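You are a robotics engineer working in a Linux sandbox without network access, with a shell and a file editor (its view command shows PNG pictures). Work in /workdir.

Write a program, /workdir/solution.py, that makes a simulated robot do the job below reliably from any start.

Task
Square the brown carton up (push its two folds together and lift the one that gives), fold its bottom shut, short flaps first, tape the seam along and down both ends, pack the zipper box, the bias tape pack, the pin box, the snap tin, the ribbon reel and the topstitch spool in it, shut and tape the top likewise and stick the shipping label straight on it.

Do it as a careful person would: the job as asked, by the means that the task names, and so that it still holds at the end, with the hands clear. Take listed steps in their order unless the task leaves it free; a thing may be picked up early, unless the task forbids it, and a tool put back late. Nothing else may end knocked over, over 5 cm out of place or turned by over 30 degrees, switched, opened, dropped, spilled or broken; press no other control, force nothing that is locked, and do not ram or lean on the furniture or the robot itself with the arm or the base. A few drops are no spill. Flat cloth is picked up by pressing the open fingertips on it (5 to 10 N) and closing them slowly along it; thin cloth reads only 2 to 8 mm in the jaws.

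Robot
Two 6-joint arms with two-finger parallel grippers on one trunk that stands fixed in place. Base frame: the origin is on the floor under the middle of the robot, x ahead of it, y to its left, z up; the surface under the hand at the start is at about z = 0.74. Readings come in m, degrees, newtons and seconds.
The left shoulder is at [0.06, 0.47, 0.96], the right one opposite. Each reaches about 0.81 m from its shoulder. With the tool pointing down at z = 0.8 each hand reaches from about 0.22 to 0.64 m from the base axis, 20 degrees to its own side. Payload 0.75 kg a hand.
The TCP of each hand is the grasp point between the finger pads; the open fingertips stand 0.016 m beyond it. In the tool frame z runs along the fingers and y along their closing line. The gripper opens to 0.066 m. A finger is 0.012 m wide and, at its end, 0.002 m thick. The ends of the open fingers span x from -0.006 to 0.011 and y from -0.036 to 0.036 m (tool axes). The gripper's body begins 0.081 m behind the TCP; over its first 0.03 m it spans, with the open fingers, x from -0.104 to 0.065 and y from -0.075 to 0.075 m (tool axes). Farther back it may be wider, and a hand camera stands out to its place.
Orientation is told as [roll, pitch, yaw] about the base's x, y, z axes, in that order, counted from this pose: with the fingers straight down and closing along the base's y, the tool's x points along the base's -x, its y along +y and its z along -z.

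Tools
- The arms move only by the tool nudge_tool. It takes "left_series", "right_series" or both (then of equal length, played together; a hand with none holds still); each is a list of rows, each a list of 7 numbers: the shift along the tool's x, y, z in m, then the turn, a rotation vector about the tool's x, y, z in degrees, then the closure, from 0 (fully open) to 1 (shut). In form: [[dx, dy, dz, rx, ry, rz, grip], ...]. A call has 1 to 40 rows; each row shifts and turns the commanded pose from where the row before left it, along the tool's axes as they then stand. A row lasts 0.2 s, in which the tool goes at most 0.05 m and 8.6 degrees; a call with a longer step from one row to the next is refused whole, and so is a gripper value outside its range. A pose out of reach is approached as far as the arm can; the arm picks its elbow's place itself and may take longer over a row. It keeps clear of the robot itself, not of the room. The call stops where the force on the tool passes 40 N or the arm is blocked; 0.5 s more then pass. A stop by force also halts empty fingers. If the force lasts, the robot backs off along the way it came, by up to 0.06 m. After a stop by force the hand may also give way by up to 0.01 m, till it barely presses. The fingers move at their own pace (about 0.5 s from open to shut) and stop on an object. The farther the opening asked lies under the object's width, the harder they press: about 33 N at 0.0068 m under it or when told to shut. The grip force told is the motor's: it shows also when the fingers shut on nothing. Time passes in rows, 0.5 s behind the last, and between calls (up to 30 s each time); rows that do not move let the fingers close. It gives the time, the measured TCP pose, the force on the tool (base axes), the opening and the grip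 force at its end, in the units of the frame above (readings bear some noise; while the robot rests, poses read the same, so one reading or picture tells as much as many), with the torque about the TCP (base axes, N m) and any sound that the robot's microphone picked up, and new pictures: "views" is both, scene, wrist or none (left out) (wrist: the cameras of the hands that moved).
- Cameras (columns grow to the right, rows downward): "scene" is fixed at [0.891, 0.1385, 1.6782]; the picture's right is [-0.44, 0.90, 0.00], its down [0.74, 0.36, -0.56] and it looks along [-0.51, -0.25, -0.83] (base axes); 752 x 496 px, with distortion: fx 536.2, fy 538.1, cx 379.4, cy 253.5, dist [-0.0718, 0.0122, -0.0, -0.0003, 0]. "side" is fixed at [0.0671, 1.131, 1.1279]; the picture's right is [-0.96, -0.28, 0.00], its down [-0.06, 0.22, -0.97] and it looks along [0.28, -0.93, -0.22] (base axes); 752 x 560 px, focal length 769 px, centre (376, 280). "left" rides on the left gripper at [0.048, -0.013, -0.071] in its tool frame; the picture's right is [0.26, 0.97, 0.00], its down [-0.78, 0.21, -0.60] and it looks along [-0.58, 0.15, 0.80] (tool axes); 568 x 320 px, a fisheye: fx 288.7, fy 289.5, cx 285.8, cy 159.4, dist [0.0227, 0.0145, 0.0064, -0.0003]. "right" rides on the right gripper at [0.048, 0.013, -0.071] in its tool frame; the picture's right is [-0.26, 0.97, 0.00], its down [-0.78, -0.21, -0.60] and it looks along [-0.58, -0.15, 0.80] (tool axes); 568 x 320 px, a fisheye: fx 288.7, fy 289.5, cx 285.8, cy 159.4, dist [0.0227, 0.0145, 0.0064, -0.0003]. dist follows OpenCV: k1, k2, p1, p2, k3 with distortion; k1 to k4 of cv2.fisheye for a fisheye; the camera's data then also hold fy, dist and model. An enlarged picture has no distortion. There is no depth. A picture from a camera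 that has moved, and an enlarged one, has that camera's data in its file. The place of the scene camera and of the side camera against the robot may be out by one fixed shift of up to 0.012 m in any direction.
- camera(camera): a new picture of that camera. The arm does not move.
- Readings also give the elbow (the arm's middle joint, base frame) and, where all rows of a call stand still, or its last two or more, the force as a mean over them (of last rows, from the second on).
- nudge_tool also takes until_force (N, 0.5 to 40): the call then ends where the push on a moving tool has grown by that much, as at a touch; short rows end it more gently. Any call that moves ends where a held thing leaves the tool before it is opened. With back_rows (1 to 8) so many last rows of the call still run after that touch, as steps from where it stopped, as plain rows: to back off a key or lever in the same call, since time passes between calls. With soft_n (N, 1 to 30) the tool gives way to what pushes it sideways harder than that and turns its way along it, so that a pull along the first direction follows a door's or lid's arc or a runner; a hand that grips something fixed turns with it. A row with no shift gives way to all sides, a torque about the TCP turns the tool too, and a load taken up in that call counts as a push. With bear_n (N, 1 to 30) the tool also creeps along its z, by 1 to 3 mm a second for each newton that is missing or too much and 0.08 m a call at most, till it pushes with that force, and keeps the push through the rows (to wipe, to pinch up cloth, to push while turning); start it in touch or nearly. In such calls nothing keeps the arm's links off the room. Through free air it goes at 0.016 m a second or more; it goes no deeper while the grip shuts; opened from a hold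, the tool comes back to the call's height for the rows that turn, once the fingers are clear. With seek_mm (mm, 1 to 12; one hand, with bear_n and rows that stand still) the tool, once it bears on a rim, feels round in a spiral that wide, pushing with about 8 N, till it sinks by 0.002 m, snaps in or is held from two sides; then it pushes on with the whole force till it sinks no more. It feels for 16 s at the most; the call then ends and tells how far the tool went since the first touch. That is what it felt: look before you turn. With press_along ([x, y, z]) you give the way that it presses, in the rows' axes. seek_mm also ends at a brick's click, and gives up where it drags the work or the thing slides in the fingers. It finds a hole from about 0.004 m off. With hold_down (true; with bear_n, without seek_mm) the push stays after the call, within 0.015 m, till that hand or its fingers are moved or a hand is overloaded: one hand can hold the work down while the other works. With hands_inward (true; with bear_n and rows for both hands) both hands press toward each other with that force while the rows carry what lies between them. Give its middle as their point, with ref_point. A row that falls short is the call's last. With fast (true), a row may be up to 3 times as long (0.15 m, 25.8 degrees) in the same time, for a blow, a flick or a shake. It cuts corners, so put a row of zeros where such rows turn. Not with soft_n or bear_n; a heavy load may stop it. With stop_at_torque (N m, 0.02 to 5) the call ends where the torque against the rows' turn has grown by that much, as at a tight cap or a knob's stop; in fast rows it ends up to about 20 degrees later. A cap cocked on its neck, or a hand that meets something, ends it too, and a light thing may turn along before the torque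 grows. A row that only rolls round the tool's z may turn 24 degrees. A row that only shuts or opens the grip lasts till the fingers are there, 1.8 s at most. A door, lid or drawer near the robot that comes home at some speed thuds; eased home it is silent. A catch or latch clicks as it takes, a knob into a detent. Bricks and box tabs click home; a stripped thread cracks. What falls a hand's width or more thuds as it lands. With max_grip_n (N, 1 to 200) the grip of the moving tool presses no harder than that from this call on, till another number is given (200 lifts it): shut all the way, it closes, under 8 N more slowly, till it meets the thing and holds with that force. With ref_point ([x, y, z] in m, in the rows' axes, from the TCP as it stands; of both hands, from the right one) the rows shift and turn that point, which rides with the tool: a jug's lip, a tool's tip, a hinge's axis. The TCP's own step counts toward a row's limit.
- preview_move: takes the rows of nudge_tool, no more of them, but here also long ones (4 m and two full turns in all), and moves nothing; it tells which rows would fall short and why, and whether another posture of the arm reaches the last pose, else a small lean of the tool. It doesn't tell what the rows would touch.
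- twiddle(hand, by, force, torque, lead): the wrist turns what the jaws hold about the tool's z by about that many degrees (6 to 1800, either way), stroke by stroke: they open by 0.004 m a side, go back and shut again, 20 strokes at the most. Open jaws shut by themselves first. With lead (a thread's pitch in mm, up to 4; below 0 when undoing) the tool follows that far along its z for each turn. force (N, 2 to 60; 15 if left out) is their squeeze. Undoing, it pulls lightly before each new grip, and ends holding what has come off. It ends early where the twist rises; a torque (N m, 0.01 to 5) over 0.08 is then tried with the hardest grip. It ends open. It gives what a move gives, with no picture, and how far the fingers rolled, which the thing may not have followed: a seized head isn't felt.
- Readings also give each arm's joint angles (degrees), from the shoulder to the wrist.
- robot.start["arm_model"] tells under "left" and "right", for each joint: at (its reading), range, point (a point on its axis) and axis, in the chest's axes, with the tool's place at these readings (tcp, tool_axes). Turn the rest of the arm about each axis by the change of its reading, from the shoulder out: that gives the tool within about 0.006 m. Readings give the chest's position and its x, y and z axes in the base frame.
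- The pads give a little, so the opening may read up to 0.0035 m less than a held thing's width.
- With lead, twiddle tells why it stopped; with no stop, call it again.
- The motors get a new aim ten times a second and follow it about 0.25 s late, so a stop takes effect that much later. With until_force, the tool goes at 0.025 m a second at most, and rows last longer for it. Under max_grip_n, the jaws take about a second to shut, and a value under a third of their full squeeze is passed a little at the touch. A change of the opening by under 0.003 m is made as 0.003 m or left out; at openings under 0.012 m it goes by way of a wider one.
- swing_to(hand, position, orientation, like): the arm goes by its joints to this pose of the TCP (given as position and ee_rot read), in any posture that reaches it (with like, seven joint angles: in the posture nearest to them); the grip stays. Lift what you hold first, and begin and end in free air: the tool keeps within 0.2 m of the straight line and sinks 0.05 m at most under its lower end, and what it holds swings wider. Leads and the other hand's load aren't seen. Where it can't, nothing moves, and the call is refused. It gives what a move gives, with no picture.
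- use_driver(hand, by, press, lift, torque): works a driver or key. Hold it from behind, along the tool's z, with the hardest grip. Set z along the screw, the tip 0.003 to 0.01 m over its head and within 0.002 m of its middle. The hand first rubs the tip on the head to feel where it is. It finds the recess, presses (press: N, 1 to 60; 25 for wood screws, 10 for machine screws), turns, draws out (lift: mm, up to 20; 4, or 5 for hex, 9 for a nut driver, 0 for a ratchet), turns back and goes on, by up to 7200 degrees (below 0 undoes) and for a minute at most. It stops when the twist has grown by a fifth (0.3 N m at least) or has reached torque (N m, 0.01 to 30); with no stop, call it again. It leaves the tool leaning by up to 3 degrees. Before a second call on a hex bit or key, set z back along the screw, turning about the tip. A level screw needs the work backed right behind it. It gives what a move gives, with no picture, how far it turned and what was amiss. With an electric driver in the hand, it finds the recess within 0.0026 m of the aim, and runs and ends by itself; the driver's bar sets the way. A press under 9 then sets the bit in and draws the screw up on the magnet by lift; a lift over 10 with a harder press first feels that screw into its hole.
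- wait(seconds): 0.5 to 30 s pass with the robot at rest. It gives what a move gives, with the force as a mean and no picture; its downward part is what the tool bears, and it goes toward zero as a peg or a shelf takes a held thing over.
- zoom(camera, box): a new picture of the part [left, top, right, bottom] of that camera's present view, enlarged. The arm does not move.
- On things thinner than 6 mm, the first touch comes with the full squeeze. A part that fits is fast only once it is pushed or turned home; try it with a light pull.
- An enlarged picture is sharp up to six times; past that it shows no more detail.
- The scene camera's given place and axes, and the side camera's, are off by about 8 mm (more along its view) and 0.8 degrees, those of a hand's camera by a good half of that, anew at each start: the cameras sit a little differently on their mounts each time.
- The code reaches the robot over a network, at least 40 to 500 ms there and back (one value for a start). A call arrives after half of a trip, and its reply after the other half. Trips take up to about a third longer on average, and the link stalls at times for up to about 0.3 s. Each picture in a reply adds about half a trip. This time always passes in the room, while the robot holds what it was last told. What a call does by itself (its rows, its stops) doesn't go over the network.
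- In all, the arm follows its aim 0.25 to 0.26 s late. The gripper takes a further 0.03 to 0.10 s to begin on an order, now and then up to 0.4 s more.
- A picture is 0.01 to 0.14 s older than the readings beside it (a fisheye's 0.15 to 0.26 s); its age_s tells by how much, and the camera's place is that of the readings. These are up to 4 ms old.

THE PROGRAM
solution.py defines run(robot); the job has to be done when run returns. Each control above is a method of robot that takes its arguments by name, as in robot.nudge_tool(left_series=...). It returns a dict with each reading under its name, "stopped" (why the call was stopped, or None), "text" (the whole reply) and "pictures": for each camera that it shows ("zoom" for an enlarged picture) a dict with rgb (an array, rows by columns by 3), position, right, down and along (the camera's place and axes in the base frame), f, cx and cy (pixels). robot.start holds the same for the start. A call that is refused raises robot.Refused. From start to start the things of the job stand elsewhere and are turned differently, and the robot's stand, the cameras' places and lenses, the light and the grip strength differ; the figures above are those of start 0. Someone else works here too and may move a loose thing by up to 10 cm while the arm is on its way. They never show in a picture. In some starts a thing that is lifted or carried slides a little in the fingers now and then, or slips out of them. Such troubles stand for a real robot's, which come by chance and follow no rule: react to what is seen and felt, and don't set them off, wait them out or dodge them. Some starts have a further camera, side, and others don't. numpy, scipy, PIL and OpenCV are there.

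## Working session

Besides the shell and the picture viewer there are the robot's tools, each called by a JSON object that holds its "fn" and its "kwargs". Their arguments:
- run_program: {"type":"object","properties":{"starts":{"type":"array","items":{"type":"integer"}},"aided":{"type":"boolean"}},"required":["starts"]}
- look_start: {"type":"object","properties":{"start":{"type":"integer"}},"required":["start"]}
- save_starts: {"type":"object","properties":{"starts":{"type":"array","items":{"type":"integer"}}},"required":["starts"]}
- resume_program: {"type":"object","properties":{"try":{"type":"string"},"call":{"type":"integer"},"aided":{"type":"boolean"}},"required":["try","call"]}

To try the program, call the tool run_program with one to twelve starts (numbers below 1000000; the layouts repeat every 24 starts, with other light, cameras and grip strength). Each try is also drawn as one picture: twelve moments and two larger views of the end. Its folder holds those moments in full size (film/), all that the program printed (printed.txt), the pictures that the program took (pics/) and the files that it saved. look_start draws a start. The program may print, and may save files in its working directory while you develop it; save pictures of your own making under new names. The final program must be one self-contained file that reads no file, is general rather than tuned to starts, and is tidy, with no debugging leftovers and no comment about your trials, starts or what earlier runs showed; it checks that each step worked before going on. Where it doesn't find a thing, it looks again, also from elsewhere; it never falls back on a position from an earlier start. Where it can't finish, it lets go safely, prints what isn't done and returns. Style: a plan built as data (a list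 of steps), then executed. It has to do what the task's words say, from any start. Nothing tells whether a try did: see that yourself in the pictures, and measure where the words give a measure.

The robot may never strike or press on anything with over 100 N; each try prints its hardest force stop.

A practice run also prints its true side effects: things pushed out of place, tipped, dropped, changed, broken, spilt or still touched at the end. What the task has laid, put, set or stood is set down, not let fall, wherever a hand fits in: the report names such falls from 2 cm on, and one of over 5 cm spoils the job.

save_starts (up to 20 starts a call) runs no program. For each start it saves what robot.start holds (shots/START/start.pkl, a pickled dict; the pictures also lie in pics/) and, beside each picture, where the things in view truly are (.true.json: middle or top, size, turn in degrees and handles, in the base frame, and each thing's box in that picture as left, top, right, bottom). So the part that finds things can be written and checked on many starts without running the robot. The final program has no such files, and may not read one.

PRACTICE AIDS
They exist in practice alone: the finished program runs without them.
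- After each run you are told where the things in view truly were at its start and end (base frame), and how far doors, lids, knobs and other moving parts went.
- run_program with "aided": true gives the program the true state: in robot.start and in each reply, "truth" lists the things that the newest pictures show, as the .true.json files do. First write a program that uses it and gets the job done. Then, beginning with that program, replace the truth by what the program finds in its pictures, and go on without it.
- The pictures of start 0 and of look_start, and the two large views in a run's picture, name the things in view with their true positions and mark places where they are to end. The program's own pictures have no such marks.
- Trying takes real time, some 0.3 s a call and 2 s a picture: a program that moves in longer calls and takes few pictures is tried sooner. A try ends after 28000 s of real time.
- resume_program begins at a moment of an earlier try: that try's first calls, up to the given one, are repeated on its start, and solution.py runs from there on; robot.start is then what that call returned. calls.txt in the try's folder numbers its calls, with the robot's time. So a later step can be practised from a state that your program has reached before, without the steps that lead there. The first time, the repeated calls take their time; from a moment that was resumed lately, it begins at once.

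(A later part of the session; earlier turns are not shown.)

```bash
cd /workdir; sed -n 520,1024p dev/job.py
```

```text
        rig.move(**holding(BENCH, 90, 1, lift=-0.003), speed=0.04, rest=2, free=())
        rig.move(right=[holding(BENCH, 90, 1, fold=fold)['right'] for fold in (15, 30, 45, 45, 30, 20)], speed=0.1, spin=25,
                 free=())
        rig.move(**holding(BENCH, 90, 0.4, fold=20), rest=3)
        rig.move(**holding(BENCH, 90, 0.4, 0.115, steeper=-8, fold=20), speed=0.1)
        self.carton, self.rim, self.flaps = BENCH, BOTTOM_UP, vec(0, 18, 0, -5)

    @staticmethod
    def rolled(place, roll, point, R, grip, lift=0.0):
        """A pose that is fixed to the carton, given from its middle when bottom up, as the carton is rolled over."""
        B = place.R @ rot(X * roll)
        middle = place(0, 0, lift + 0.0945 * abs(cosd(roll)) + 0.089 * abs(sind(roll)))
        return middle + B @ point, B @ R, grip

    def on_foot(self, place, roll, x, grip, lift=0.0):
        """The left jaws across the end of a long top flap, on which the carton stands while it is bottom up."""
        return self.rolled(place, roll, vec(x, 0.09, -0.0495), attitude(0, 60), grip, lift)

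    def pinch_foot(self):
        """One left finger pushes the short top flap in, against the right hand; then the jaws shut on the long one."""
        def backing(gap, lift=0.0):
            return at(start(HALF_LENGTH + 0.004 + gap, 0.06, 0.088 + lift), start.R @ attitude(152, 45, 90), TIP, 1)

        rig, start = self.rig, self.carton
        rig.swing(['left'], left=self.on_foot(start, 0, -0.21, 0.25, 0.17), right=backing(0.05, 0.17))
        rig.move(left=self.on_foot(start, 0, -0.17, 0.25, 0.02), right=backing(0.03))
        rig.move(left=self.on_foot(start, 0, -0.15, 0.25), right=backing(-0.004), speed=0.06, free=('left',))
        rig.move(left=self.on_foot(start, 0, -0.098, 0.25), right=backing(-0.012), speed=0.04, free=())
        self.pinch('left')
        rig.move(right=[backing(0.04), backing(0.06, 0.17), (vec(0.45, -0.42, 1.05), attitude(40, 30))])

    def brace_feet(self):
        """Bends a short top flap in between the long ones, so that these cannot give way under the carton.

        If a long one was in its way, the carton is first pressed on that flap and drawn off it."""
        self.look_at_carton()
        if self.attempt:
            self.slide_carton(Frame(self.carton(0, 0.022, -0.014), self.carton.yaw))
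            self.look_at_carton()
        self.pinch_foot()
        self.rig.move(left=self.on_foot(self.carton, 0, -0.104, 1), speed=0.04, free=())
        self.rig.move(left=(None, None, 0.6), rest=2, free=())
        self.rig.move(left=self.on_foot(self.carton, 0, -0.17, 0.6), speed=0.06)
        self.rig.move(left=self.on_foot(self.carton, 0, -0.21, 0.6, 0.2))

    # ------------------------------------------------------------ flaps

    def fold_short_flaps(self):
        def poses(angle, lift=0.0):
            lean = np.interp(angle, (0, 90, 120), (38, 28, 18))
            aside = np.interp(angle, (0, 70), (20, 3))
            R = {'left': self.carton.R @ attitude(0, lean, -90),
                 'right': self.carton.R @ rot(Y * (lean - 12)) @ attitude(90, aside)}
            return {side: at(self.flap_point(False, end, angle, 0.055) + Z * lift, R[side], TIP, 1)
                    for side, end in (('left', -1), ('right', 1))}

        self.look_at_carton()
        self.rig.swing(**poses(-40, 0.08))
        self.rig.move(**poses(-40))
        self.rig.move(**together([poses(angle) for angle in (-10, 20, 45, 70, 90, 115)]), speed=0.1, free=())
        self.rig.move(**together([poses(angle) for angle in (90, 65, 40)] + [poses(20, 0.06)]), speed=0.12)
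        self.flaps[list(SHORT)] = 57
        self.look_at_carton()
        if self.flaps[list(SHORT)].min() < 40:
            raise Setback('a short flap did not fold')

    def crease(self, end, narrowest):
        """Squeezes a short flap toward the inside of its wall."""
        def jaws(inside, height, width):
            place = self.carton(end * (0.12 - inside + width / 2), 0.012, self.rim + height)
            return at(place, self.carton.R @ attitude(90, 12), TIP, closure(width))

        self.rig.move(right=[jaws(0.045, 0.11, OPENING), jaws(0.045, 0.06, OPENING)])
        self.rig.move(right=jaws(0.045, -0.035, OPENING), speed=0.08, free=())
        closing = [jaws(width / 2 + 0.001, -0.035, width) for width in np.linspace(0.05, narrowest, 4)]
        self.rig.move(right=closing, speed=0.02, rest=3, free=(), max_grip_n=FULL_GRIP)
        self.eyes.peek('shut')
        self.rig.move(right=jaws(0.04, -0.035, OPENING), rest=2, free=())
        self.rig.move(right=jaws(0.04, 0.11, OPENING), speed=0.12)

    def crease_short_flaps(self):
        """Creases the short flaps until they stay down by themselves."""
        for narrowest in (0.018, 0.012, 0.008, 0.008):
            if self.flaps[list(SHORT)].min() < 85:
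                self.rig.move(left=(vec(0.3, 0.24, 1.05), attitude(-50, 25)))
                for flap, end in zip(SHORT, (1, -1)):
                    if self.flaps[flap] < 85:
                        self.crease(end, narrowest)
                        self.flaps[flap] = 90
                self.look_at_carton()
        if self.flaps[list(SHORT)].min() < 80:
            raise Setback('the short flaps do not stay down')

    def on_seam(self, height):
        """The left hand's open fingertips on both long flaps."""
        return at(self.carton(-0.04, 0, self.rim + height), self.carton.R @ attitude(-13, 40), TIP, 0)

    def on_far_flap(self, angle, lead=0.004, lift=0.0):
        R = self.carton.R @ rot(X * np.interp(angle, (-40, 20), (-25, 0))) @ attitude(-13, 40)
        return at(self.flap_point(True, 1, angle, 0.065, -0.03, lead) + Z * lift, R, TIP, 1)

    def on_near_flap(self, angle, lead=0.004, lift=0.0):
        R = self.carton.R @ attitude(105, np.interp(angle, (-30, 90), (32, 45)), 90)
        return at(self.flap_point(True, -1, angle, 0.062, 0.035, lead) + Z * lift, R, TIP, 1)

    def fold_stiff_flaps(self):
        """The right hand holds the near long flap while the left folds the far one; then the right folds its own."""
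        def hold(y, height, grip):
            return self.astride(self.carton, y, height, grip)

        def outside(angle, gap, lift=0.0):
            edge = self.flap_point(True, 1, angle, FLAP, -0.03)
            return at(edge + self.carton.R @ vec(0, gap - 0.002, lift - 0.022), far(angle)[1], TIP, 1)

        rig, far, near = self.rig, self.on_far_flap, self.on_near_flap
        spread = max(0, -self.flaps[list(LONG)].mean()) * (self.flaps[list(LONG)].mean() < -6)
        reach = HALF_WIDTH + FLAP * sind(spread)
        depth = FLAP * cosd(spread) - 0.008
        rig.swing(left=outside(-spread, 0.025, 0.07), right=hold(0.012 - reach, 0.125, 0))
        rig.move(left=outside(-spread, 0.025), right=hold(0.012 - reach, depth, 0), speed=0.1)
        if spread:
            rig.move(left=[outside(-spread * share, -0.008 * (share < 1)) for share in (1, 0.6, 0.3, 0)],
                     right=[hold(0.033 - HALF_WIDTH - FLAP * sind(spread * share) + 0.008 * (share < 1),
                                 depth + (0.062 - depth) * (1 - share), 0) for share in (1, 0.6, 0.3, 0)],
                     speed=0.06, free=())
        rig.move(right=[hold(0.02 * bool(spread) - HALF_WIDTH, 0.06, 0.5), hold(-HALF_WIDTH, 0.058, 0.8)], speed=0.04, free=())
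        self.pinch('right')
        start, path = self.carton, []
        for share in (0.25, 0.5, 0.75, 1):
            self.carton = start.toward(BENCH, share)
            path.append({'left': outside(0, 0.012), 'right': hold(-HALF_WIDTH, 0.058, 1)})
        rig.move(**together(path), speed=0.06, spin=20, free=())
        rig.move(left=[far(angle) for angle in (0, 20, 40, 60, 75, 90)] + [far(90, 0.024)], speed=0.1, free=())
        rig.move(right=hold(-HALF_WIDTH, 0.058, 0.3), rest=2, free=())
        rig.move(right=hold(-HALF_WIDTH - 0.01, 0.125, 0.3))
        rig.swing(right=near(-50, -0.03, 0.085))
        rig.move(right=near(-50, -0.03, 0.02))
        rig.move(right=[near(angle) for angle in (-30, 0, 20, 40, 60, 75, 90)] + [near(90, 0.016)], speed=0.1, free=())

    def fold_long_flaps(self):
        """Folds the long flaps, at once if they were folded before; the left hand then holds both down."""
        rig, far, near = self.rig, self.on_far_flap, self.on_near_flap
        if self.attempt:
            self.look_at_carton()
        if self.flaps[NEAR] < 20:
            self.fold_stiff_flaps()
        else:
            rig.swing(left=far(20, 0, 0.06), right=near(20, 0, 0.06))
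            rig.move(left=[far(angle) for angle in (20, 45, 70, 90)] + [far(90, 0.012)],
                     right=[near(angle) for angle in (20, 45, 70, 90)] + [near(90, 0.016)], speed=0.08, free=())
        self.flaps[:] = 90
        self.eyes.peek('both held')
        self.see_carton(SIDES, LONG)
        rig.move(left=[far(90, -0.004), self.on_seam(0.009)], speed=0.05, rest=2, free=())
        rig.move(left=self.on_seam(-0.02), speed=0.05, free=())
        rig.move(right=[near(angle, -0.004) for angle in (70, 40, 0)])
        self.view(right=(self.carton(0, 0, self.rim / 2 + 0.03), 55, 45, 0.36))
        self.see_carton(SIDES, LONG)
        if self.flaps.min() < 78:
            raise Setback('the long flaps are not down')

    # ------------------------------------------------------------ turning the carton over

    def lay_on_side(self):
        rig = self.rig
        self.look_at_carton(())
        self.pinch_foot()
        rig.move(left=[self.on_foot(self.carton.toward(BENCH, share), 90 * share, -0.11, 1,
                                    0.004 * min(1, 8 * share, 8 - 8 * share)) for share in np.linspace(0, 1, 13)[1:]],
                 speed=0.1, spin=25, rest=2, free=())
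        rig.move(left=(None, None, 0.6), rest=2, free=())
        rig.move(left=self.on_foot(BENCH, 90, -0.17, 0.6), speed=0.08)
        rig.move(left=(self.left.p + vec(-0.04, 0.1, 0.06),))

    def set_upright(self):
        """The left hand rolls the carton on its bottom by the free edge of the upper long flap."""
        def holding(place, roll, back, grip, lift=0.0):
            return self.rolled(place, roll, vec(-0.07 - back, HALF_WIDTH, -0.075 - back), rot(X * 180) @ attitude(0, 45),
                               grip, lift)

        rig = self.rig
        self.view(left=(BENCH(0, -0.02, 0.12), -62, 42, 0.41), right=(BENCH(0, -0.02, 0.12), 45, 50, 0.39))
        start = self.eyes.carton(self.eyes.take(*SIDES), BENCH, vec(0, -0.044, 0.089), 90, self.flaps, 0, ())[0]
        rig.swing(left=holding(start, 90, 0.09, 0.4, 0.04))
        rig.move(left=holding(start, 90, 0.04, 0.4))
        rig.move(left=holding(start, 90, 0, 0.4), speed=0.08)
        self.pinch('left')
        rig.move(left=[holding(start.toward(BENCH, min(1, 3 * share)), 90 + 90 * share ** 1.5, 0, 1, 0.004 * (share < 1))
                       for share in np.linspace(0, 1, 12)[1:]], speed=0.1, spin=25, rest=2, free=())
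        rig.move(left=(None, None, 0.6), rest=2, free=())
        rig.move(left=holding(BENCH, 180, 0.06, 0.6), speed=0.08)
        self.carton, self.rim, self.flaps = BENCH, UPRIGHT, vec(0, 0, 0, 10)

    def astride(self, place, y, height, grip):
        """The right hand from above, its jaws across the near long flap."""
        return place(0.02, y, self.rim + height), place.R @ attitude(90, 0, 90), grip

    def slide_carton(self, end):
        """Takes the open carton to a place by its near long flap."""
        rig, start = self.rig, self.carton
        rig.swing(right=self.astride(start, -HALF_WIDTH, 0.125, 0.2))
        rig.move(right=self.astride(start, -HALF_WIDTH, 0.058, 0.2), speed=0.1)
        self.pinch('right')
        pressed = Frame((*start.origin[:2], end.origin[2]), start.yaw)
        rig.move(right=[self.astride(pressed.toward(end, share), -HALF_WIDTH, 0.058, 1) for share in (0, 0.5, 1)],
                 speed=0.06, spin=20, rest=1, free=())
        self.carton = Frame((*end.origin[:2], TABLE), end.yaw)
        rig.move(right=self.astride(self.carton, -HALF_WIDTH, 0.058, 0.4), rest=2, free=())
        rig.move(right=self.astride(self.carton, -HALF_WIDTH, 0.125, 0.4))

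    def centre_carton(self):
        for _ in range(3):
            self.look_at_carton()
            if self.carton.gap(BENCH) < 0.012 and abs(self.carton.yaw - BENCH.yaw) < 3:
                return
            self.slide_carton(BENCH)
        raise Setback('the carton does not slide to its place')

    def spread_long_flaps(self):
        """Bends the long flaps outward, so that the hand fits into the carton."""
        def hooks(share, off, lift=0.0):
            return {side: at(self.flap_point(True, wall, start - (90 + start) * share, 0.06, -0.01 * wall, off) + Z * lift,
                             self.carton.R @ R, TIP, 1)
                    for side, wall, start, R in (('left', 1, self.flaps[FAR], attitude(-5, 41)),
                                                 ('right', -1, self.flaps[NEAR], attitude(90, 10, 90)))}

        self.rig.swing(**hooks(0, 0.018, 0.06))
        self.rig.move(**hooks(0, 0.018), speed=0.08)
        self.rig.move(**together([hooks(share, -0.004) for share in np.linspace(0, 1, 6)]), speed=0.08, free=())
        self.rig.move(**together([hooks(share, 0.01) for share in (0.8, 0.55, 0.3)] + [hooks(0.2, 0.01, 0.07)]), speed=0.1)
        self.flaps[list(LONG)] = -46
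        self.look_at_carton()
        self.rig.move(left=LEFT_ASIDE)
        if self.flaps[list(LONG)].max() > -35:
            raise Setback('the long flaps do not stay open')

    # ------------------------------------------------------------ tape

    def gun_path(self, gun):
        """From lying in a place to standing on its nose: turned toward the arm, then rolled up."""
        def nose_down(place, G):
            return vec(place[0], place[1], TABLE + (G @ (GUN_GRIP - GUN_NOSE))[2]), G @ GUN_TO_TOOL

        start, end = gun(*GUN_GRIP), self.right.shoulder + rot(Z * GUN_BEARING) @ X * GUN_REACH
        turn = 180 + GUN_BEARING - gun.yaw
        turning = [nose_down(start + (end - start) * share - Y * 0.05 * np.sin(np.pi * share),
                             rot(Z * (gun.yaw + share * turn)) @ rot(Y * min(3, 12 * share)))
                   for share in np.linspace(0, 1, 13)]
        rolling = [nose_down(end, rot(Z * (180 + GUN_BEARING)) @ rot(Y * pitch)) for pitch in np.linspace(3, 90, 12)]
        return turning, rolling

    def look_at_gun(self):
        self.gun = self.look_at_tool('right', 'tape gun', self.gun, 10, 68, 0.3)

    def grip_gun(self):
        """Grips the lying gun by its handle. Returns how far the hand had to lean to reach it."""
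        rig = self.rig
        for _ in range(3):
            self.look_at_gun()
            place = self.gun(*GUN_GRIP)
            bearing = self.right.bearing(place)
            yaw = bearing + np.clip((self.gun.yaw - bearing) % 360, 11, 349)
            self.gun = Frame(place - rot(Z * yaw) @ GUN_GRIP, yaw)
            lean = max(0, 230 * (np.linalg.norm((place - self.right.shoulder)[:2]) - 0.54))
            R = rot(rot(Z * bearing) @ Y * -lean) @ self.gun.R @ GUN_TO_TOOL
            rig.swing(right=(place - R[:, 2] * 0.12, R, 0))
            rig.move(right=(place - R[:, 2] * 0.06, R))
            rig.move(right=(place, R), speed=0.08)
            rig.settle(right=(place, R))
            rig.move(right=(None, None, 1), rest=4, free=(), max_grip_n=FULL_GRIP)
            if self.holds('right', HANDLE_WIDTH):
                return lean
            self.release_gun()
        raise Setback('the tape gun could not be gripped')

    def release_gun(self):
        self.rig.move(right=(None, None, 0), rest=3, free=())
        self.rig.move(right=(self.right.goal[0] + Z * 0.12,))

    def slide_gun(self, x, y):
        """Slides the gripped gun along the table, and lets go."""
        end = Frame((x, y, self.gun.origin[2]), self.gun.yaw)
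        self.rig.move(right=(end(*GUN_GRIP), end.R @ GUN_TO_TOOL), speed=0.1, free=())
        self.release_gun()
        self.gun = end

    def move_gun_aside(self):
        """Makes room for the flat carton; the gun goes back to its own place after its first use."""
        if self.gun.origin[1] > GUN_ASIDE + 0.02:
            self.grip_gun()
            self.slide_gun(self.gun.origin[0], GUN_ASIDE)
            self.look_at_gun()

    def take_gun(self):
        rig = self.rig
        if self.grip_gun():
            self.slide_gun(*self.gun.toward(self.gun_home, 0.7).origin[:2])
            self.grip_gun()
        turning, rolling = self.gun_path(self.gun)
        rig.move(right=turning[1:], speed=0.15, free=())
        self.right.weight, self.right.weight_at = 0.6, vec(0.07, -0.02, 0)
        rig.move(right=rolling[1:], speed=0.15, spin=35, free=())
        rig.move(right=(rolling[-1][0] + Z * (self.rim - 0.08),), speed=0.15, free=())
        if not self.holds('right', HANDLE_WIDTH):
            raise Setback('the tape gun slipped from the fingers')

    def return_gun(self):
        turning, rolling = self.gun_path(self.gun_home)
        place, R = rolling[-1]
        self.rig.move(right=[(vec(0.43, -0.25, TABLE + self.rim + 0.26),), (place + Z * (self.rim - 0.03), R),
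                             (place + Z * 0.02, R)], speed=0.15, free=())
        self.rig.move(right=[(p + Z * 0.002, R) for p, R in rolling[::-1]], speed=0.15, spin=35, free=())
        self.right.weight = 0.0
        self.rig.move(right=turning[-2::-1], speed=0.15, free=())
        self.release_gun()
        self.gun = self.gun_home
        self.look_at_gun()

    def roll(self, x, z, pitch, y=0.0):
        """The roller's middle at a place by the carton's top face, the gun pitched forward by an angle."""
        G = self.carton.R @ rot(Y * pitch) @ GUN_UPRIGHT
        return at(self.carton(x, y + self.aside, self.rim + 0.004 + z), G @ GUN_TO_TOOL, self.roller)

    def steer(self, gain, height=None):
        """The left camera tells how far the roller is beside the seam; a share of that is made up from now on."""
        point = self.carton.local(self.right.p + self.right.R @ self.roller)
        guess = vec(point[0] + 0.005, 0, point[2] if height is None else self.rim + height)
        seen = self.eyes.roller(self.eyes.take('left'), self.carton, self.rim, guess,
                                self.carton.R.T @ self.right.R @ GUN_TO_TOOL.T)
        if seen is not None:
            self.aside = np.clip(self.aside - gain * seen[1], -0.025, 0.025)

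    def dab(self, end, x, z, pitch, firmness):
        """Presses the roller on an end wall until tape is heard to come off the roll, or until the arm gives this far."""
        deeper = 0.0
        for _ in range(3):
            self.rig.move(right=self.roll(x - end * deeper, z, pitch), speed=0.05, rest=1, free=())
            stuck = self.rig.heard('rip')
            lag = end * (self.carton.local(self.right.p + self.right.R @ self.roller)[0] - x) + deeper
            self.eyes.peek(f'dab {deeper:.3f} {z:.3f} lag {lag:.3f}')
            if stuck or lag > firmness - 0.002:
                break
            deeper += min(0.01, firmness - lag)
        return stuck

    def tape_wall(self, end, x, back, heights, pitch):
        """Dabs the tape on an end wall at each height; once more, and harder, if too little of it came off the roll."""
        for firmness in (0.018, 0.024)[self.attempt > 0:]:
            stuck = 0
            for z in heights:
                self.rig.move(right=self.roll(x + end * back, z + 0.004, pitch), speed=0.08, free=())
                stuck += self.dab(end, x, z, pitch, firmness)
                self.rig.move(right=self.roll(x + end * back, z, pitch), speed=0.06, free=())
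            if stuck >= 3:
                return

    def lay_tape(self):
        """Up the far end wall, along the seam and down the near one, while the left hand holds the flaps."""
        rig, self.aside = self.rig, 0.0
        rig.move(right=[self.roll(0.2, 0.03, 0, -0.08), self.roll(0.13, 0.035, 20), self.roll(0.11, 0.035, 40)],
                 speed=0.12, free=())
        self.steer(0.8)
        rig.move(right=[self.roll(0.155, 0.03, 40), self.roll(0.16, -0.03, 45)], speed=0.12, free=())
        self.tape_wall(1, 0.113, 0.034, (-0.042, -0.028, -0.014, 0, 0.014), 45)
        rig.move(right=[self.roll(0.135, 0.04, 43), self.roll(0.112, 0.04, 42)], speed=0.05, free=())
        self.steer(0.8)
        rig.move(right=self.roll(0.111, 0, 36), speed=0.04, free=())
        for x, z, pitch in ((0.1, -0.006, 24), (0.08, -0.008, 8), (0.05, -0.009, -5), (0.02, -0.01, -18)):
            rig.move(right=self.roll(x, z, pitch), speed=0.04, free=())
            self.steer(0.7, 0.016)
        R = self.carton.R @ attitude(-47, 50)
        rig.move(left=[self.on_seam(0.045), at(self.carton(-0.04, 0.06, self.rim + 0.045), R, TIP, 1)], speed=0.08)
        rig.move(left=at(self.carton(-0.028, 0.062, self.rim - 0.036), R, TIP, 1), speed=0.05, free=())
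        self.aside += (0.005, 0.011, -0.003, 0.005)[self.attempt]
        rig.move(right=self.roll(-0.05, -0.016, -26), speed=0.04, free=())
        self.eyes.peek('three quarters')
        rig.move(right=[self.roll(-0.11, -0.018, -30), self.roll(-0.135, -0.016, -34)], speed=0.04, free=())
        self.eyes.peek('end')
        self.aside += 0.004
        rig.move(right=[self.roll(-0.15, -0.005, -46), self.roll(-0.155, 0.004, -60)], speed=0.04, free=())
        self.tape_wall(-1, -0.112, 0.04, (0.01, -0.004, -0.018, -0.032, -0.044), -60)
        rig.move(right=[self.roll(-0.17, -0.04, -35), self.roll(-0.18, 0.1, -10)], speed=0.08, free=())
        rig.move(left=[at(self.carton(-0.04, 0.08, self.rim + 0.05), R, TIP, 1), (vec(0.42, 0.25, 1.05), R)], speed=0.15)

    def check_tape(self):
        """Counts the spots of the seam, and of the end walls below it, that are seen without tape."""
        pictures = self.look_at_carton(())
        self.view(left=(self.carton(-HALF_LENGTH, 0, self.rim - 0.02), self.carton.yaw - 25, 45, 0.28),
                  right=(self.carton(HALF_LENGTH, 0, self.rim - 0.02), self.carton.yaw + 145, 40, 0.26))
        pictures += self.eyes.take(*SIDES)
        across = self.carton.R @ Y
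        top = self.eyes.taped(pictures, np.array([self.carton(x, 0, self.rim + 0.004) for x in np.linspace(-0.108, 0.108, 12)]),
                              across, Z)
        legs = np.array([self.eyes.taped(pictures, np.array([self.carton(end * 0.124, 0, self.rim - z) for z in (0.012, 0.028, 0.044)]),
                                         across, self.carton.R @ X * end) for end in (1, -1)])
        self.eyes.note(f'tape {top.round(1)} legs {legs[0].round(2)} {legs[1].round(2)}')
        bare = np.sum(top < 0.2) + np.sum(legs < 0.11)
        if bare > (0, 2, 4, 6)[self.attempt]:
            raise Setback('the tape has gaps')
        if bare:
            print('Not quite done: the tape is short at an end.')

    # ------------------------------------------------------------ label

    def stick_label(self):
        rig = self.rig
        label = self.label = self.look_at_tool('left', 'label', self.label, self.label.yaw - 10, 55, 0.24)
        R = attitude(label.yaw, 72, -90)
        rig.swing(left=(label(-0.057, 0, 0.05) - R[:, 2] * 0.06, R, 0.55))
        rig.move(left=(label(-0.085, 0, 0.008), R))
        self.eyes.peek('label', 'left')
        rig.move(left=(label(-0.055, 0, 0.003), R), speed=0.06)
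        rig.move(left=(None, None, 1), rest=4, free=(), max_grip_n=FULL_GRIP)
        rig.move(left=[(label(-0.055, 0, 0.03), R), (label(-0.045, 0, 0.07), R), (label(-0.045, 0, 0.14), R)],
                 speed=0.06, free=())
        top = Frame(self.carton(0, 0.036, self.rim + 0.004), self.carton.yaw)
        R = top.R @ attitude(0, 72, -90)
        press = top.R @ attitude(90, 35)
        rig.move(left=(top(-0.042, 0, 0.1), R), speed=0.12)
        self.eyes.peek('over', *SIDES)
        rig.swing(right=at(top(0.04, -0.05, 0.09), press, TIP, 0))
        rig.move(left=(top(-0.042, 0, 0.07), R), speed=0.06)
        rig.move(left=[(top(-0.042, 0, 0.056), R), (top(-0.05, 0, 0.035), R), (top(-0.054, 0, 0.02), R)], speed=0.03)
        rig.move(right=[at(top(0.035, 0, 0.05), press, TIP, 1), at(top(0.035, 0, -0.012), press, TIP, 1)],
                 speed=0.06, free=())
        rig.move(left=(None, None, 0.75), rest=2)
        rig.move(left=[(top(-0.09, 0, 0.025), R), (top(-0.14, 0.02, 0.08), R)], speed=0.05)
        rig.move(right=at(top(0.035, 0, 0.02), press, TIP, 1), speed=0.06)
        for x in (0.015, -0.005, -0.025, -0.045):
            rig.move(right=[at(top(x, 0, z), press, TIP, 1) for z in (0.02, -0.012, -0.012, 0.02)], speed=0.06)
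        rig.move(right=at(top(0, -0.03, 0.1), press, TIP, 1))

    def check_label(self):
        pictures = self.look_at_carton(())
        label = self.eyes.stuck_label(pictures, Frame(self.carton(0, 0.036, self.rim + 0.004), self.carton.yaw))
        if not label or abs(label.yaw - self.carton.yaw) > 10:
            raise Setback('the label is not straight on the carton')

    # ------------------------------------------------------------ working through the plan

    def let_go(self):
        """Puts down what the hands hold and draws them back."""
        self.rig.regain()
        if self.right.weight and self.holds('right', HANDLE_WIDTH):
            self.rig.move(right=(self.right.p + Z * 0.08,), speed=0.08, free=())
            self.return_gun()
        self.right.weight = 0.0
        for side, arm in self.rig.arms.items():
            if arm.grip == 1 and arm.width > 0.012:
                self.rig.move(**{side: (vec(*arm.p[:2], TABLE + 0.022),)}, until_force=8)
            if arm.grip == 1:
                self.rig.move(**{side: (None, None, closure(arm.width + 0.02))}, rest=3)
            self.rig.move(**{side: (arm.p - 0.06 * arm.R[:, 2],)}, speed=0.08)
        self.rise()

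    def do(self, name, *arguments):
        getattr(self, name)(*arguments)

    def carry_out(self, stage):
        """Does the steps of a stage in turn; after a setback it lets go and begins the stage anew."""
        for self.attempt in range(TRIES):
            try:
                for step in stage:
                    self.do(*step)
                return True
            except Exception as setback:
                print(f'Setback in "{describe(step)}": {setback}')
                self.eyes.note(None)
            for _ in range(2):
                    self.let_go()
                    break
        return False


# ---------------------------------------------------------------- the plan: stages, each a list of steps

SHUT_AND_TAPE = [[('fold_short_flaps',)],
                 [('crease_short_flaps',)],
                 [('fold_long_flaps',), ('take_gun',), ('lay_tape',), ('return_gun',), ('check_tape',)]]
PLAN = [[('survey',)],
        [('clear_table',), ('move_gun_aside',)],
        [('square_up',), ('stand_up',)],
        [('brace_feet',)],
        *SHUT_AND_TAPE,
        [('lay_on_side',)],
        [('set_upright',)],
        [('centre_carton',), ('spread_long_flaps',)],
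        *[[('pack', name)] for name in SLOTS],
        *SHUT_AND_TAPE,
        [('stick_label',), ('check_label',)]]


def describe(step):
    return ' '.join(step).replace('_', ' ')


def run(robot):
    rig = Rig(robot)
    job = Job(rig, Eyes(rig))
    for index, stage in enumerate(PLAN):
        if not job.carry_out(stage):
            print('Not done:', ', '.join(describe(step) for rest in PLAN[index:] for step in rest))
            return
    print('The carton is packed, taped and labelled.')
```

```bash
cd /workdir; cat dev/eyes.py; head -20 dev/sight.py; cat dev/dbg.py | head -80
```

```text
from sight import *
from scipy.linalg import block_diag

# ---------------------------------------------------------------- finding things

TABLE = 0.74
CAMERA_PLAY = np.diag([0.15] * 3 + [0.0007] * 3)
FINGER_HULL = np.array([(np.interp(z, (-0.065, -0.019, 0.016), xs), np.interp(z, (-0.065, -0.019, 0.016), ys), z)
                        for xs in ((-0.022, -0.01, -0.003), (0.03, 0.017, 0.008))
                        for ys in ((0, 0, 0), (0.042, 0.016, 0.001)) for z in np.linspace(-0.065, 0.016, 15)])
BODY_HULL = np.array([(x, y, z) for x in (-0.06, 0.065) for y in (-0.075, 0.075) for z in (-0.07, -0.15, -0.25)])
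STUCK_LABEL = [box(0.114, 0.092, 0.0004, 'white')]
RAISED = {'tape gun': 0.029, 'label': 0.075}


def beyond(points, middle, half_length, half_width):
    """How far points lie outside an oblong whose middle is on the x axis."""
    return np.maximum(np.abs(points[..., 0] - middle) - half_length, np.abs(points[..., 1]) - half_width)


class Eyes:
    """Finds things with the hands' cameras. Each good sighting also tells more about the joints' offsets."""

    def __init__(self, rig):
        self.rig, self.mounts, doubts = rig, {}, []
        for side, arm in rig.arms.items():
            self.mounts[side] = self.find_mount(rig.reply['pictures'][side], *arm.told[:2])
            shifts = self.levers(arm, arm.q, arm.p)[3:] / 0.004
            doubts += [np.linalg.cholesky(np.linalg.inv(np.eye(6) / 2.6 ** 2 + shifts.T @ shifts)), 0.4 * np.eye(3)]
        self.errors, self.doubt = np.zeros((2, 9)), block_diag(*doubts)

    @staticmethod
    def find_mount(data, p, R):
        """The camera's place and axes on its hand, from where the open fingers are in its picture."""
        picture = Picture(data)
        picture.place, picture.axes = (picture.place - p) @ R, R.T @ picture.axes
        fit = Fit([picture], [finger(1), finger(-1)], lambda _: [(np.zeros(3), np.eye(3))] * 2, [], [],
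                  [np.diag([0.3] * 3 + [0.004] * 3)]).settle(28)
        return picture.pose(fit.unpack(fit.state)[1][0])

    @staticmethod
    def levers(arm, q, point):
        """How a point of the hand turns and shifts with each joint."""
        axes, points = arm.chain(q)[2:]
        return np.vstack([axes.T, np.radians(np.cross(axes, point - points)).T])

    def take(self, *sides):
        pictures = []
        for side in sides:
            picture, arm = Picture(self.rig.call('camera', camera=side)['pictures'][side]), self.rig.arms[side]
            picture.side, picture.told = side, arm.told
            self.aim(picture)
            for other in self.rig.arms.values():
                hulls = [(FINGER_HULL + Y * other.width / 2) * (1, way, 1) for way in (1, -1)]
                for hull in hulls + [BODY_HULL] * (other is not arm):
                    picture.hide(other.p + hull @ other.R.T)
            pictures.append(picture)
        return pictures

    def aim(self, picture):
        """Sets a picture's camera by what is now known of the errors. Returns how it sways with their doubt."""
        arm, hand = self.rig.arms[picture.side], SIDES.index(picture.side)
        p, R, q = arm.corrected(*picture.told)
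        R = R @ rot(self.errors[hand, 6:])
        picture.place, picture.axes = p + R @ self.mounts[picture.side][0], R @ self.mounts[picture.side][1]
        on_mount = np.vstack([R, np.radians(np.cross(R.T, picture.place - p)).T])
        return np.hstack([self.levers(arm, q, picture.place), on_mount]) @ self.doubt[9 * hand:9 * hand + 9]

    def fit(self, pictures, solids, posing, guess, spread):
        sway = np.hstack([np.vstack([self.aim(picture) for picture in pictures]), block_diag(*[CAMERA_PLAY] * len(pictures))])
        return Fit(pictures, solids, posing, guess, spread, sway.reshape(len(pictures), 6, -1))

    def learn(self, fit):
        shared = slice(fit.count, fit.count + self.errors.size)
        self.errors += (self.doubt @ fit.state[shared]).reshape(2, 9)
        self.doubt = self.doubt @ np.linalg.cholesky(np.linalg.inv(fit.information + np.eye(len(fit.state)))[shared, shared])
        for errors, arm in zip(self.errors, self.rig.arms.values()):
            arm.offsets = errors[:6].copy()
            arm.p, arm.R, arm.q = arm.corrected(*arm.told)

    def accept(self, fit, what):
        quality, count = fit.quality()
        self.last = fit
        if quality < 0.5 or count < 20:
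            raise Setback(f'{what} is not seen clearly')
        if quality > 0.7:
            self.learn(fit)

    def search(self, pictures, colour, height, pattern, yaws):
        """Slides and turns a pattern of weights over a plan of where a colour is. Returns where it matches best."""
        def grid(xs, ys, z):
            return np.stack(np.meshgrid(xs, ys, [z], indexing='ij'), axis=-1)[:, :, 0]

        points, plan = grid(np.arange(0.1, 0.85, 0.005), np.arange(-0.7, 0.5, 0.005), TABLE + height), 0
        for picture in pictures:
            self.aim(picture)
            plan += picture.read((2 * picture.share(colour) - 1) * picture.clear, picture.project(points))
        around = grid(*[np.arange(-66, 67) * 0.005] * 2, 0)
        scores = np.array([cv2.filter2D(plan.clip(-1, 1), -1, np.float32(pattern(around @ rot(Z * yaw)))) for yaw in yaws])
        turn, row, column = np.unravel_index(scores.argmax(), scores.shape)
        return Frame(points[row, column], yaws[turn])

    # ------------------------------------------------------------ loose things

    def fit_things(self, pictures, places):
        def posing(numbers):
            return [(vec(x, y, place.origin[2]), rot(Z * yaw))
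                    for (name, place), (x, y, yaw) in zip(places.items(), numbers.reshape(-1, 3)) for _ in SHAPES[name]]

        return self.fit(pictures, [solid for name in places for solid in SHAPES[name]], posing,
                        np.ravel([(*place.origin[:2], place.yaw) for place in places.values()]), (0.015, 0.015, 12) * len(places))

    def try_place(self, pictures, name, guess):
        """Fits a thing's shape near a guess. Returns how surely it is there, and its place."""
        pictures = [picture for picture in pictures if picture.shows(guess.origin)] or pictures
        distance = np.linalg.norm(pictures[0].place - guess.origin)
        fit = self.fit_things(pictures, {name: guess}).settle(min(40, int(7 / distance)))
        quality, count = fit.quality()
        self.last = fit
        return quality * count / (count + 12), Frame((*fit.numbers[:2], guess.origin[2]), fit.numbers[2])

    def guesses(self, pictures, name, level):
        """Places for a thing, from the patches of its colour."""
        if name == 'label':
            yield self.search(pictures, 'bright', level - TABLE, lambda points: np.select(
                [beyond(points, 0, 0.057, 0.046) < 0, beyond(points, 0.026, 0.059, 0.06) < 0], [0.7, -1]), range(-42, 43, 6))
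            return
        solid = SHAPES[name][0]
        middle, extent = solid.corners.mean(axis=0), np.ptp(solid.corners, axis=0)
        for picture in pictures:
            self.aim(picture)
            for outline in picture.patches(solid.colour):
                centre, size, yaw = cv2.minAreaRect(np.float32(picture.on_level(outline, level + middle[2])[:, :2]))
                patch = Frame((*centre, level), wrap(yaw + 90 * (size[1] > size[0]), 180))
                if 0.45 * extent[:2].max() < max(size) < 1.3 * np.linalg.norm(extent) and 0.1 < centre[0] < 0.9:
                    for turn in (0, 180)[:1 + (name == 'tape gun')]:
                        yield Frame(Frame(patch.origin, patch.yaw + turn)(*-middle[:2], 0), patch.yaw + turn)

    def thing(self, pictures, name, expected=None):
        """The place of a thing, looked for first where it is expected; None if it is not seen."""
        tries = [self.try_place(pictures, name, expected)] if expected else []
        tries = [(sureness + 0.1 * (place.gap(expected) < 0.004), place) for sureness, place in tries]
        if not tries or tries[0][0] < 0.55:
            level = expected.origin[2] if expected else TABLE + RAISED.get(name, 0)
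            tries += [self.try_place(pictures, name, guess) for guess in self.guesses(pictures, name, level)]
        sureness, place = max(tries, key=lambda result: result[0], default=(0, None))
        self.sure = sureness
        return place if sureness > 0.42 else None

    def layout(self, pictures):
        """The places of all loose things that are seen."""
        places = {name: place for name in SHAPES if (place := self.thing(pictures, name))}
        if places:
            fit = self.fit_things(pictures, places).settle(12)
            self.learn(fit)
            places = {name: Frame((x, y, place.origin[2]), yaw)
                      for (name, place), (x, y, yaw) in zip(places.items(), fit.numbers.reshape(-1, 3))}
        return places

    def is_bare(self, pictures, spot, radius):
        """Whether nothing but table top is seen around a spot."""
        points = spot + radius * np.array([(x, y, 0) for x in np.linspace(-1, 1, 13) for y in np.linspace(-1, 1, 13)])
        seen = plain = 0
        for picture in pictures:
            pixels = picture.project(points[None])
            clear = picture.read(picture.clear, pixels)
            top = np.maximum(picture.share('white'), picture.share('wood')) * (picture.value > 75)
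            seen, plain = seen + clear, plain + clear * picture.read(top, pixels)
        return np.mean(seen > 0.5) > 0.5 and np.sum(plain < 0.3 * seen) < 4

    # ------------------------------------------------------------ the carton

    def fit_flat(self, pictures, flat, shear):
        def posing(numbers):
            x, y, yaw, opened = numbers[:4]
            place = Frame((x, y, TABLE), yaw)
            return carton_poses(place(0.085 * cosd(opened), 0, 0.004 + 0.085 * sind(opened)), place.R @ rot(X * 90), opened,
                                numbers[4:], np.zeros(4))

        return self.fit(pictures, CARTON_SOLIDS, posing, (*flat.origin[:2], flat.yaw, shear, 0, 0, 0, 0),
                        (0.02, 0.02, 5, 8 if shear > 5 else 2, 1, 2, 2, 2))

    def flat(self, pictures, expected, shears):
        """The place of the lying carton's lower wall, and how far the carton stands open."""
        def pattern(points):
            out = beyond(points, 0.085, 0.207, 0.134)
            return np.select([out < -0.025, out < 0, out < 0.025], [0.3, 1, -1])

        places = [self.search(pictures, 'brown', 0.008, pattern, range(-135, -44, 3))] + [expected] * bool(expected)
        fit = max((self.fit_flat(pictures, place, shear).settle(30) for place in places for shear in shears), key=Fit.score)
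        self.accept(fit, 'the lying carton')
        return Frame((*fit.numbers[:2], TABLE), fit.numbers[2]), fit.numbers[3]

    def carton(self, pictures, expected, middle, roll, flaps, lower, loose):
        """The place of the squared carton, the angle between its walls, and how far its upper flaps are folded in.

        The flaps named by `loose` may be far from the angles given."""
        def posing(numbers):
            place = Frame((*numbers[:2], TABLE), numbers[2])
            return carton_poses(place(*middle), place.R @ rot(X * roll), numbers[3], numbers[4:], [lower] * 4)

        def fit_at(place):
            return self.fit(pictures, CARTON_SOLIDS, posing, (*place.origin[:2], place.yaw, 90, *flaps),
                            (0.015, 0.015, 5, 3, *[7 if index in loose else 1.5 for index in range(4)])).settle(30)

        fit = fit_at(expected)
        if fit.quality()[0] < 0.75:
            tries = np.random.default_rng(0).uniform(-1, 1, (16, 3)) * (0.07, 0.07, 18)
            fit = max([fit] + [fit_at(Frame(expected(x, y, 0), expected.yaw + turn)) for x, y, turn in tries], key=Fit.score)
        for index in loose:
            fit.sweep(4 + index, [fit.numbers[4 + index], *range(-60, 125, 3)])
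        self.accept(fit.settle(8), 'the carton')
        return Frame((*fit.numbers[:2], TABLE), fit.numbers[2]), fit.numbers[3], fit.numbers[4:]

    def roller(self, pictures, carton, rim, point, G):
        """Where the gun's roller is against the shut carton, given a guess of that and of the gun's axes; or None."""
        def posing(numbers):
            place = Frame((*numbers[:2], TABLE), numbers[2])
            gun = place(*numbers[3:6]), place.R @ rot((*numbers[6:], 0)) @ G
            return carton_poses(place(0, 0, rim - 0.0495), place.R, 89, [90] * 4, [90 * (rim < 0.15)] * 4) + [gun] * 3

        fit = self.fit(pictures, CARTON_SOLIDS + TAPE_SOLIDS, posing, (*carton.origin[:2], carton.yaw, *point, 0, 0),
                       (0.008, 0.008, 2, 0.02, 0.012, 0.004, 2, 8)).settle(30)
        self.last = fit
        contour = fit.contours(3)[0]
        self.sure = contour.support[contour.owner >= len(CARTON_SOLIDS)].mean()
        return fit.numbers[3:6] if self.sure > 0.3 else None

    def stuck_label(self, pictures, expected):
        """The place of the label on the carton; None if it is not there."""
        fit = self.fit(pictures, STUCK_LABEL, lambda numbers: [(vec(*numbers[:2], expected.origin[2]), rot(Z * numbers[2]))],
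                       (*expected.origin[:2], expected.yaw), (0.015, 0.015, 10)).settle(30)
        self.last = fit
        return Frame((*fit.numbers[:2], expected.origin[2]), fit.numbers[2]) if fit.quality()[0] > 0.5 else None

    def taped(self, pictures, points, across, outward):
        """For each point on the carton, how much richer in colour it is than the card on both sides; nan if unseen."""
        band = points[:, None] + across * vec(-0.014, -0.009, 0.009, 0.014, -0.046, -0.038, 0.038, 0.046)[:, None]
        gains = np.full(len(points), np.nan)
        for picture in pictures:
            self.aim(picture)
            pixels = picture.project(band)
            seen = (picture.read(picture.clear, pixels) > 0.9) & (unit(picture.place - points.mean(axis=0)) @ outward > 0.3)
            richness = np.where(seen, picture.read(picture.richness, pixels), np.nan)
            for index in np.flatnonzero(seen[:, :4].all(axis=1) & seen[:, 4:].any(axis=1)):
                gains[index] = np.fmax(gains[index], np.median(richness[index, :4]) - np.nanmedian(richness[index, 4:]))
        return gains
from core import *
import cv2

# ---------------------------------------------------------------- pictures

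# Hue, its tolerance, and the saturations between which a pixel comes to count as of that colour.
COLOURS = {'brown': (30, 16, 0.14, 0.34), 'orange': (26, 14, 0.55, 0.75), 'red': (0, 14, 0.3, 0.55),
           'yellow': (49, 11, 0.5, 0.7), 'green': (128, 28, 0.2, 0.4), 'blue': (213, 16, 0.25, 0.45),
           'purple': (277, 28, 0.2, 0.4), 'wood': (36, 20, 0.05, 0.15)}


class Picture:
    """A picture with its camera's place and axes, white-balanced on the grey table."""

    def __init__(self, data):
        self.data = data
        self.place, self.axes = np.array(data['position']), np.c_[data['right'], data['down'], data['along']]
        self.focus, self.centre = vec(data['f'], data.get('fy', data['f'])), vec(data['cx'], data['cy'])
        rgb = cv2.GaussianBlur(data['rgb'].astype(np.float32), (0, 0), 0.7)
        self.clear = np.pad(np.ones(np.array(rgb.shape[:2]) - 4, np.float32), 2)
import os,pickle,time
from core import *
import lib
from lib import project,truth
np.set_printoptions(precision=3,suppress=True,linewidth=160)
f_=lambda v:','.join('%d'%round(x) for x in v)
Arm.weight=0.; Arm.weight_at=np.zeros(3)
class Dbg:
    n=0; quiet=False
    def call(s,name,**a):
        s.n+=1; r=getattr(s.robot,name)(**a)
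        if name not in('camera','zoom'):
            for ln in r['text'].split('\n'):
                if not any(ln.startswith(k) for k in ('t:','left_','right_','chest','stops so','stopped')) and 'joints allow' not in ln and ln.strip(): print('   NOTE',s.n,ln[:200])
            if r['stopped']: print('   STOP',s.n,r['stopped'][:160])
        if 'truth' in r and r['truth']: s.T={**getattr(s,'T',{}),**truth(r)}; s.Tnow=truth(r)
        return r
    def rep(s,h,tag='',want=None,pt=(0,0,0),q=False):
        a=s.arms[h]; g=want or a.goal; pt=np.array(pt)
        print(f"[{s.n}]{tag} {h[0]} p={f_((a.p+a.R@pt)*1000)} e={f_((a.p+a.R@pt-g[0]-g[1]@pt)*1000)} r={f_(rotvec(a.R@g[1].T))} F={f_(a.force)} w={a.width*1000:.0f}"+(f" q={f_(a.q)}" if q else ''))
    def snap(s,P,size=.25,cam='scene',say=True):
        pic=s.fixed[cam]; u,v=project(pic,P)[0]; k=size*pic['f']/np.linalg.norm(np.array(P)-pic['position']); H,W=pic['rgb'].shape[:2]
        r=s.call('zoom',camera=cam,box=[float(x) for x in (max(0,u-k),max(0,v-k*.66),min(W,u+k),min(H,v+k*.66))])
        if say: s.say()
        return r
    def say(s):
        T=getattr(s,'Tnow',{}); out=[]
        for n,t in sorted(T.items()):
            if 'now' in t and 'back wall' not in n: out.append(''.join(w[0] for w in n.split()[2:4])+'=%d'%t['now'])
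        o=lambda n:(f"{n.split()[-1]}({f_(np.array(T[n]['centre'])*1000)} yaw {T[n].get('yaw')} tilt {T[n].get('tilt')}) " if n in T else '')
        print(f'   [{s.n}] T',o('brown carton')+o('red tape gun'),' '.join(out))
    def save(s,name):
        pickle.dump({k:v for k,v in s.__dict__.items() if k not in('robot','reply')},open(f'/workdir/dev/st/{name}.pkl','wb')); print('SAVED',name,'at call',s.n)
class DRig(Dbg,Rig): pass
def begin(robot,name=None,cls=DRig):
    if name:
        b=cls.__new__(cls); b.__dict__.update(pickle.load(open(f'/workdir/dev/st/{name}.pkl','rb'))); b.robot=robot
        if 'left_position' in robot.start: b.note(robot.start)
    else:
        b=cls(robot); b.fixed={k:v for k,v in robot.start['pictures'].items() if k in('scene','side')}; b.T=b.Tnow=truth(robot.start)
    return b
def at(P,R,pt,grip=None): return (np.array(P,float)-R@np.array(pt),R,grip)
from scipy.optimize import least_squares
def gun_true(b,guess):
    t=b.T['red tape gun']; c=np.array(t['centre']); h=np.array(t['handles'][0])
    def res(x):
        G=rot(x)@guess; hz=np.hypot(G[0,0],G[1,0])
        return np.r_[(G@vec(-.093,-.017,0)-(h-c))*1000,np.degrees(np.arccos(np.clip(G[2,2],-1,1)))-t['tilt'],wrap(np.degrees(np.arctan2(G[1,0],G[0,0]))-t['yaw'])*hz*(hz>.3)]
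    s=least_squares(res,np.zeros(3)); return c,rot(s.x)@guess
def gun_in_tool(b,guess,say=True):
    r=b.right; c,G=gun_true(b,r.R@guess); Gt=r.R.T@G; ro=r.R.T@(c+G@vec(.141,-.05,0)-r.p)
    if say: print('      gun: roller',f_((c+G@vec(.141,-.05,0))*1000),'in tool',f_(ro*1000),'turn',f_(rotvec(Gt@np.diag([1.,-1,-1]))),'w',f_(G[:,2]*100),'phi %.0f'%np.degrees(np.arctan2(-G[2,1],-G[2,0])))
    return Gt,ro

import geom
def obst(**boxes):
    """obst(name=(centre,half[,R]) or None)"""
    for k,v in boxes.items():
        if v is None: geom.OBST.pop(k,None)
        else: geom.OBST[k]=(np.array(v[0],float),v[2] if len(v)>2 else np.eye(3),np.array(v[1],float))
```

```bash
cd /workdir; ls runs/075_start20 | grep -v pkl; head -c 1500 runs/075_start20/calls.txt; echo; ls runs/075_start20/pics | wc -l; ls runs/075_start20/pics | head; ls runs/075_start20/film; cat dev/replay.py | head -30; ls -la --time-style=full-iso runs/075_start*/log.txt | awk '{print $7,$9}'; df -h /workdir | tail -1
```

```text
calls.txt
film
film.png
log.txt
pics
printed.txt
solution.py
1 2.9 s nudge_tool
2 3.0 s camera
3 3.2 s camera
4 6.4 s nudge_tool
5 6.5 s camera
6 6.7 s camera
7 10.7 s nudge_tool
8 10.8 s camera
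9 11.0 s camera
10 19.0 s nudge_tool
11 19.1 s camera
12 19.3 s camera
13 22.4 s nudge_tool
14 24.3 s nudge_tool
15 24.4 s camera
16 26.1 s nudge_tool
17 26.2 s camera
18 27.8 s nudge_tool
19 30.4 s nudge_tool
20 31.7 s nudge_tool
21 33.1 s nudge_tool
22 36.8 s nudge_tool
23 38.2 s nudge_tool
24 39.6 s nudge_tool
25 41.1 s nudge_tool
26 43.1 s nudge_tool
27 43.9 s nudge_tool
28 46.9 s nudge_tool
29 47.0 s camera
30 48.9 s nudge_tool
31 49.0 s camera
32 50.5 s nudge_tool
33 53.6 s nudge_tool
34 54.6 s nudge_tool
35 56.0 s nudge_tool
36 60.5 s nudge_tool
37 61.9 s nudge_tool
38 63.3 s nudge_tool
39 65.0 s nudge_tool
40 67.0 s nudge_tool
41 67.8 s nudge_tool
42 71.7 s nudge_tool
43 71.8 s camera
44 73.5 s nudge_tool
45 73.6 s camera
46 75.2 s nudge_tool
47 78.4 s nudge_tool
48 79.5 s nudge_tool
49 80.9 s nudge_tool
50 86.0 s nudge_tool
51 87.4 s nudge_tool
52 88.8 s nudge_tool
53 90.2 s nudge_tool
54 92.2 s nudge_tool
55 98.6 s nudge_tool
56 98.7 s camera
57 98.9 s camera
58 103.8 s nudge_tool
59 107.7 s nudge_tool
60 109.3 s nudge_tool
61 112.7 s nudge_tool
62 112.9 s camera
63 113.1 s camera
64 117.9 s nudge_tool
65 120.1 s nudge_tool
66 121.7 s nudge_tool
67 124.9 s nudge_tool
68 125.0 s camera
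69 125.2 s camera
70 130.1 s nudge_tool
71 133.1 s nudge_tool
72 134.8 s nudge_tool
73 137.6 s nudge_tool
74 137.7 s camera
75 137.9 s camera
76 144.2 s
180
000_left.json
000_left.png
000_right.json
000_right.png
000_scene.json
000_scene.png
000_side.json
000_side.png
002_left.json
002_left.png
00_0s.png
01_30s.png
02_55s.png
03_86s.png
04_109s.png
05_144s.png
06_182s.png
07_227s.png
08_281s.png
09_386s.png
10_479s.png
11_565s.png
"""offline rig for saved looks"""
from eyes import *
from vt import *
np.set_printoptions(precision=2,suppress=True,linewidth=170)
f_=lambda v:','.join('%d'%round(x) for x in v)
OFF=pickle.load(open('/workdir/dev/st/offsets.pkl','rb'))
class Replay:
    def __init__(s,k):
        s.reply=pickle.load(open(f'/workdir/shots/{k%24}/start.pkl','rb')) if isinstance(k,int) else k; s.arms={h:Arm(h) for h in SIDES}; s.k=k
        for a in s.arms.values(): a.read(s.reply)
        s.left,s.right=s.arms.values()
    def at(s,d):
        s.d=d
        for h,a in s.arms.items():
            r=d['arms'][h]; a.told=r.get('told') or (r['p'],r['R'],r['q']); a.p,a.R,a.q=a.corrected(*a.told); a.width=r['width']
    def call(s,name,camera): return dict(pictures=s.d['pics'])
def tf(T,n):
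    t=T[{'tape gun':'red tape gun','label':'shipping label'}.get(n,n)]; return Frame((*t['centre'][:2],TABLE+RAISED.get(n,0)),t['yaw']+90*(n=='label'))
def diff(a,b,per=360): return 'none' if a is None else f_([*((a.origin-b.origin)[:2]*1000),wrap(a.yaw-b.yaw,per) if per else 0])
def tcperr(rig):
    out=[]
    for h,a in rig.arms.items():
        if (rig.k,h) not in OFF: continue
        for R in (attitude(0,0),attitude(45*a.sign,45)):
            q=a.joints(vec(.43,-.1*a.sign,.8),R); out.append('%.1f'%(np.linalg.norm(a.chain(q+a.offsets)[0]-a.chain(q+OFF[rig.k,h][:6])[0])*1000))
    return ' '.join(out)
10:27:05.448751546 runs/075_start0/log.txt
09:50:43.272647224 runs/075_start1/log.txt
10:26:43.293799949 runs/075_start12/log.txt
09:36:59.072607822 runs/075_start14/log.txt
09:32:09.032593957 runs/075_start16/log.txt
09:59:57.012673697 runs/075_start2/log.txt
09:41:16.896620148 runs/075_start20/log.txt
10:05:56.256690871 runs/075_start21/log.txt
09:57:01.004665282 runs/075_start3/log.txt
09:47:58.308639338 runs/075_start5/log.txt
10:07:20.560694901 runs/075_start6/log.txt
10:29:07.376757375 runs/075_start9/log.txt
/dev/vda        252G  5.9G   76G   8% /
```

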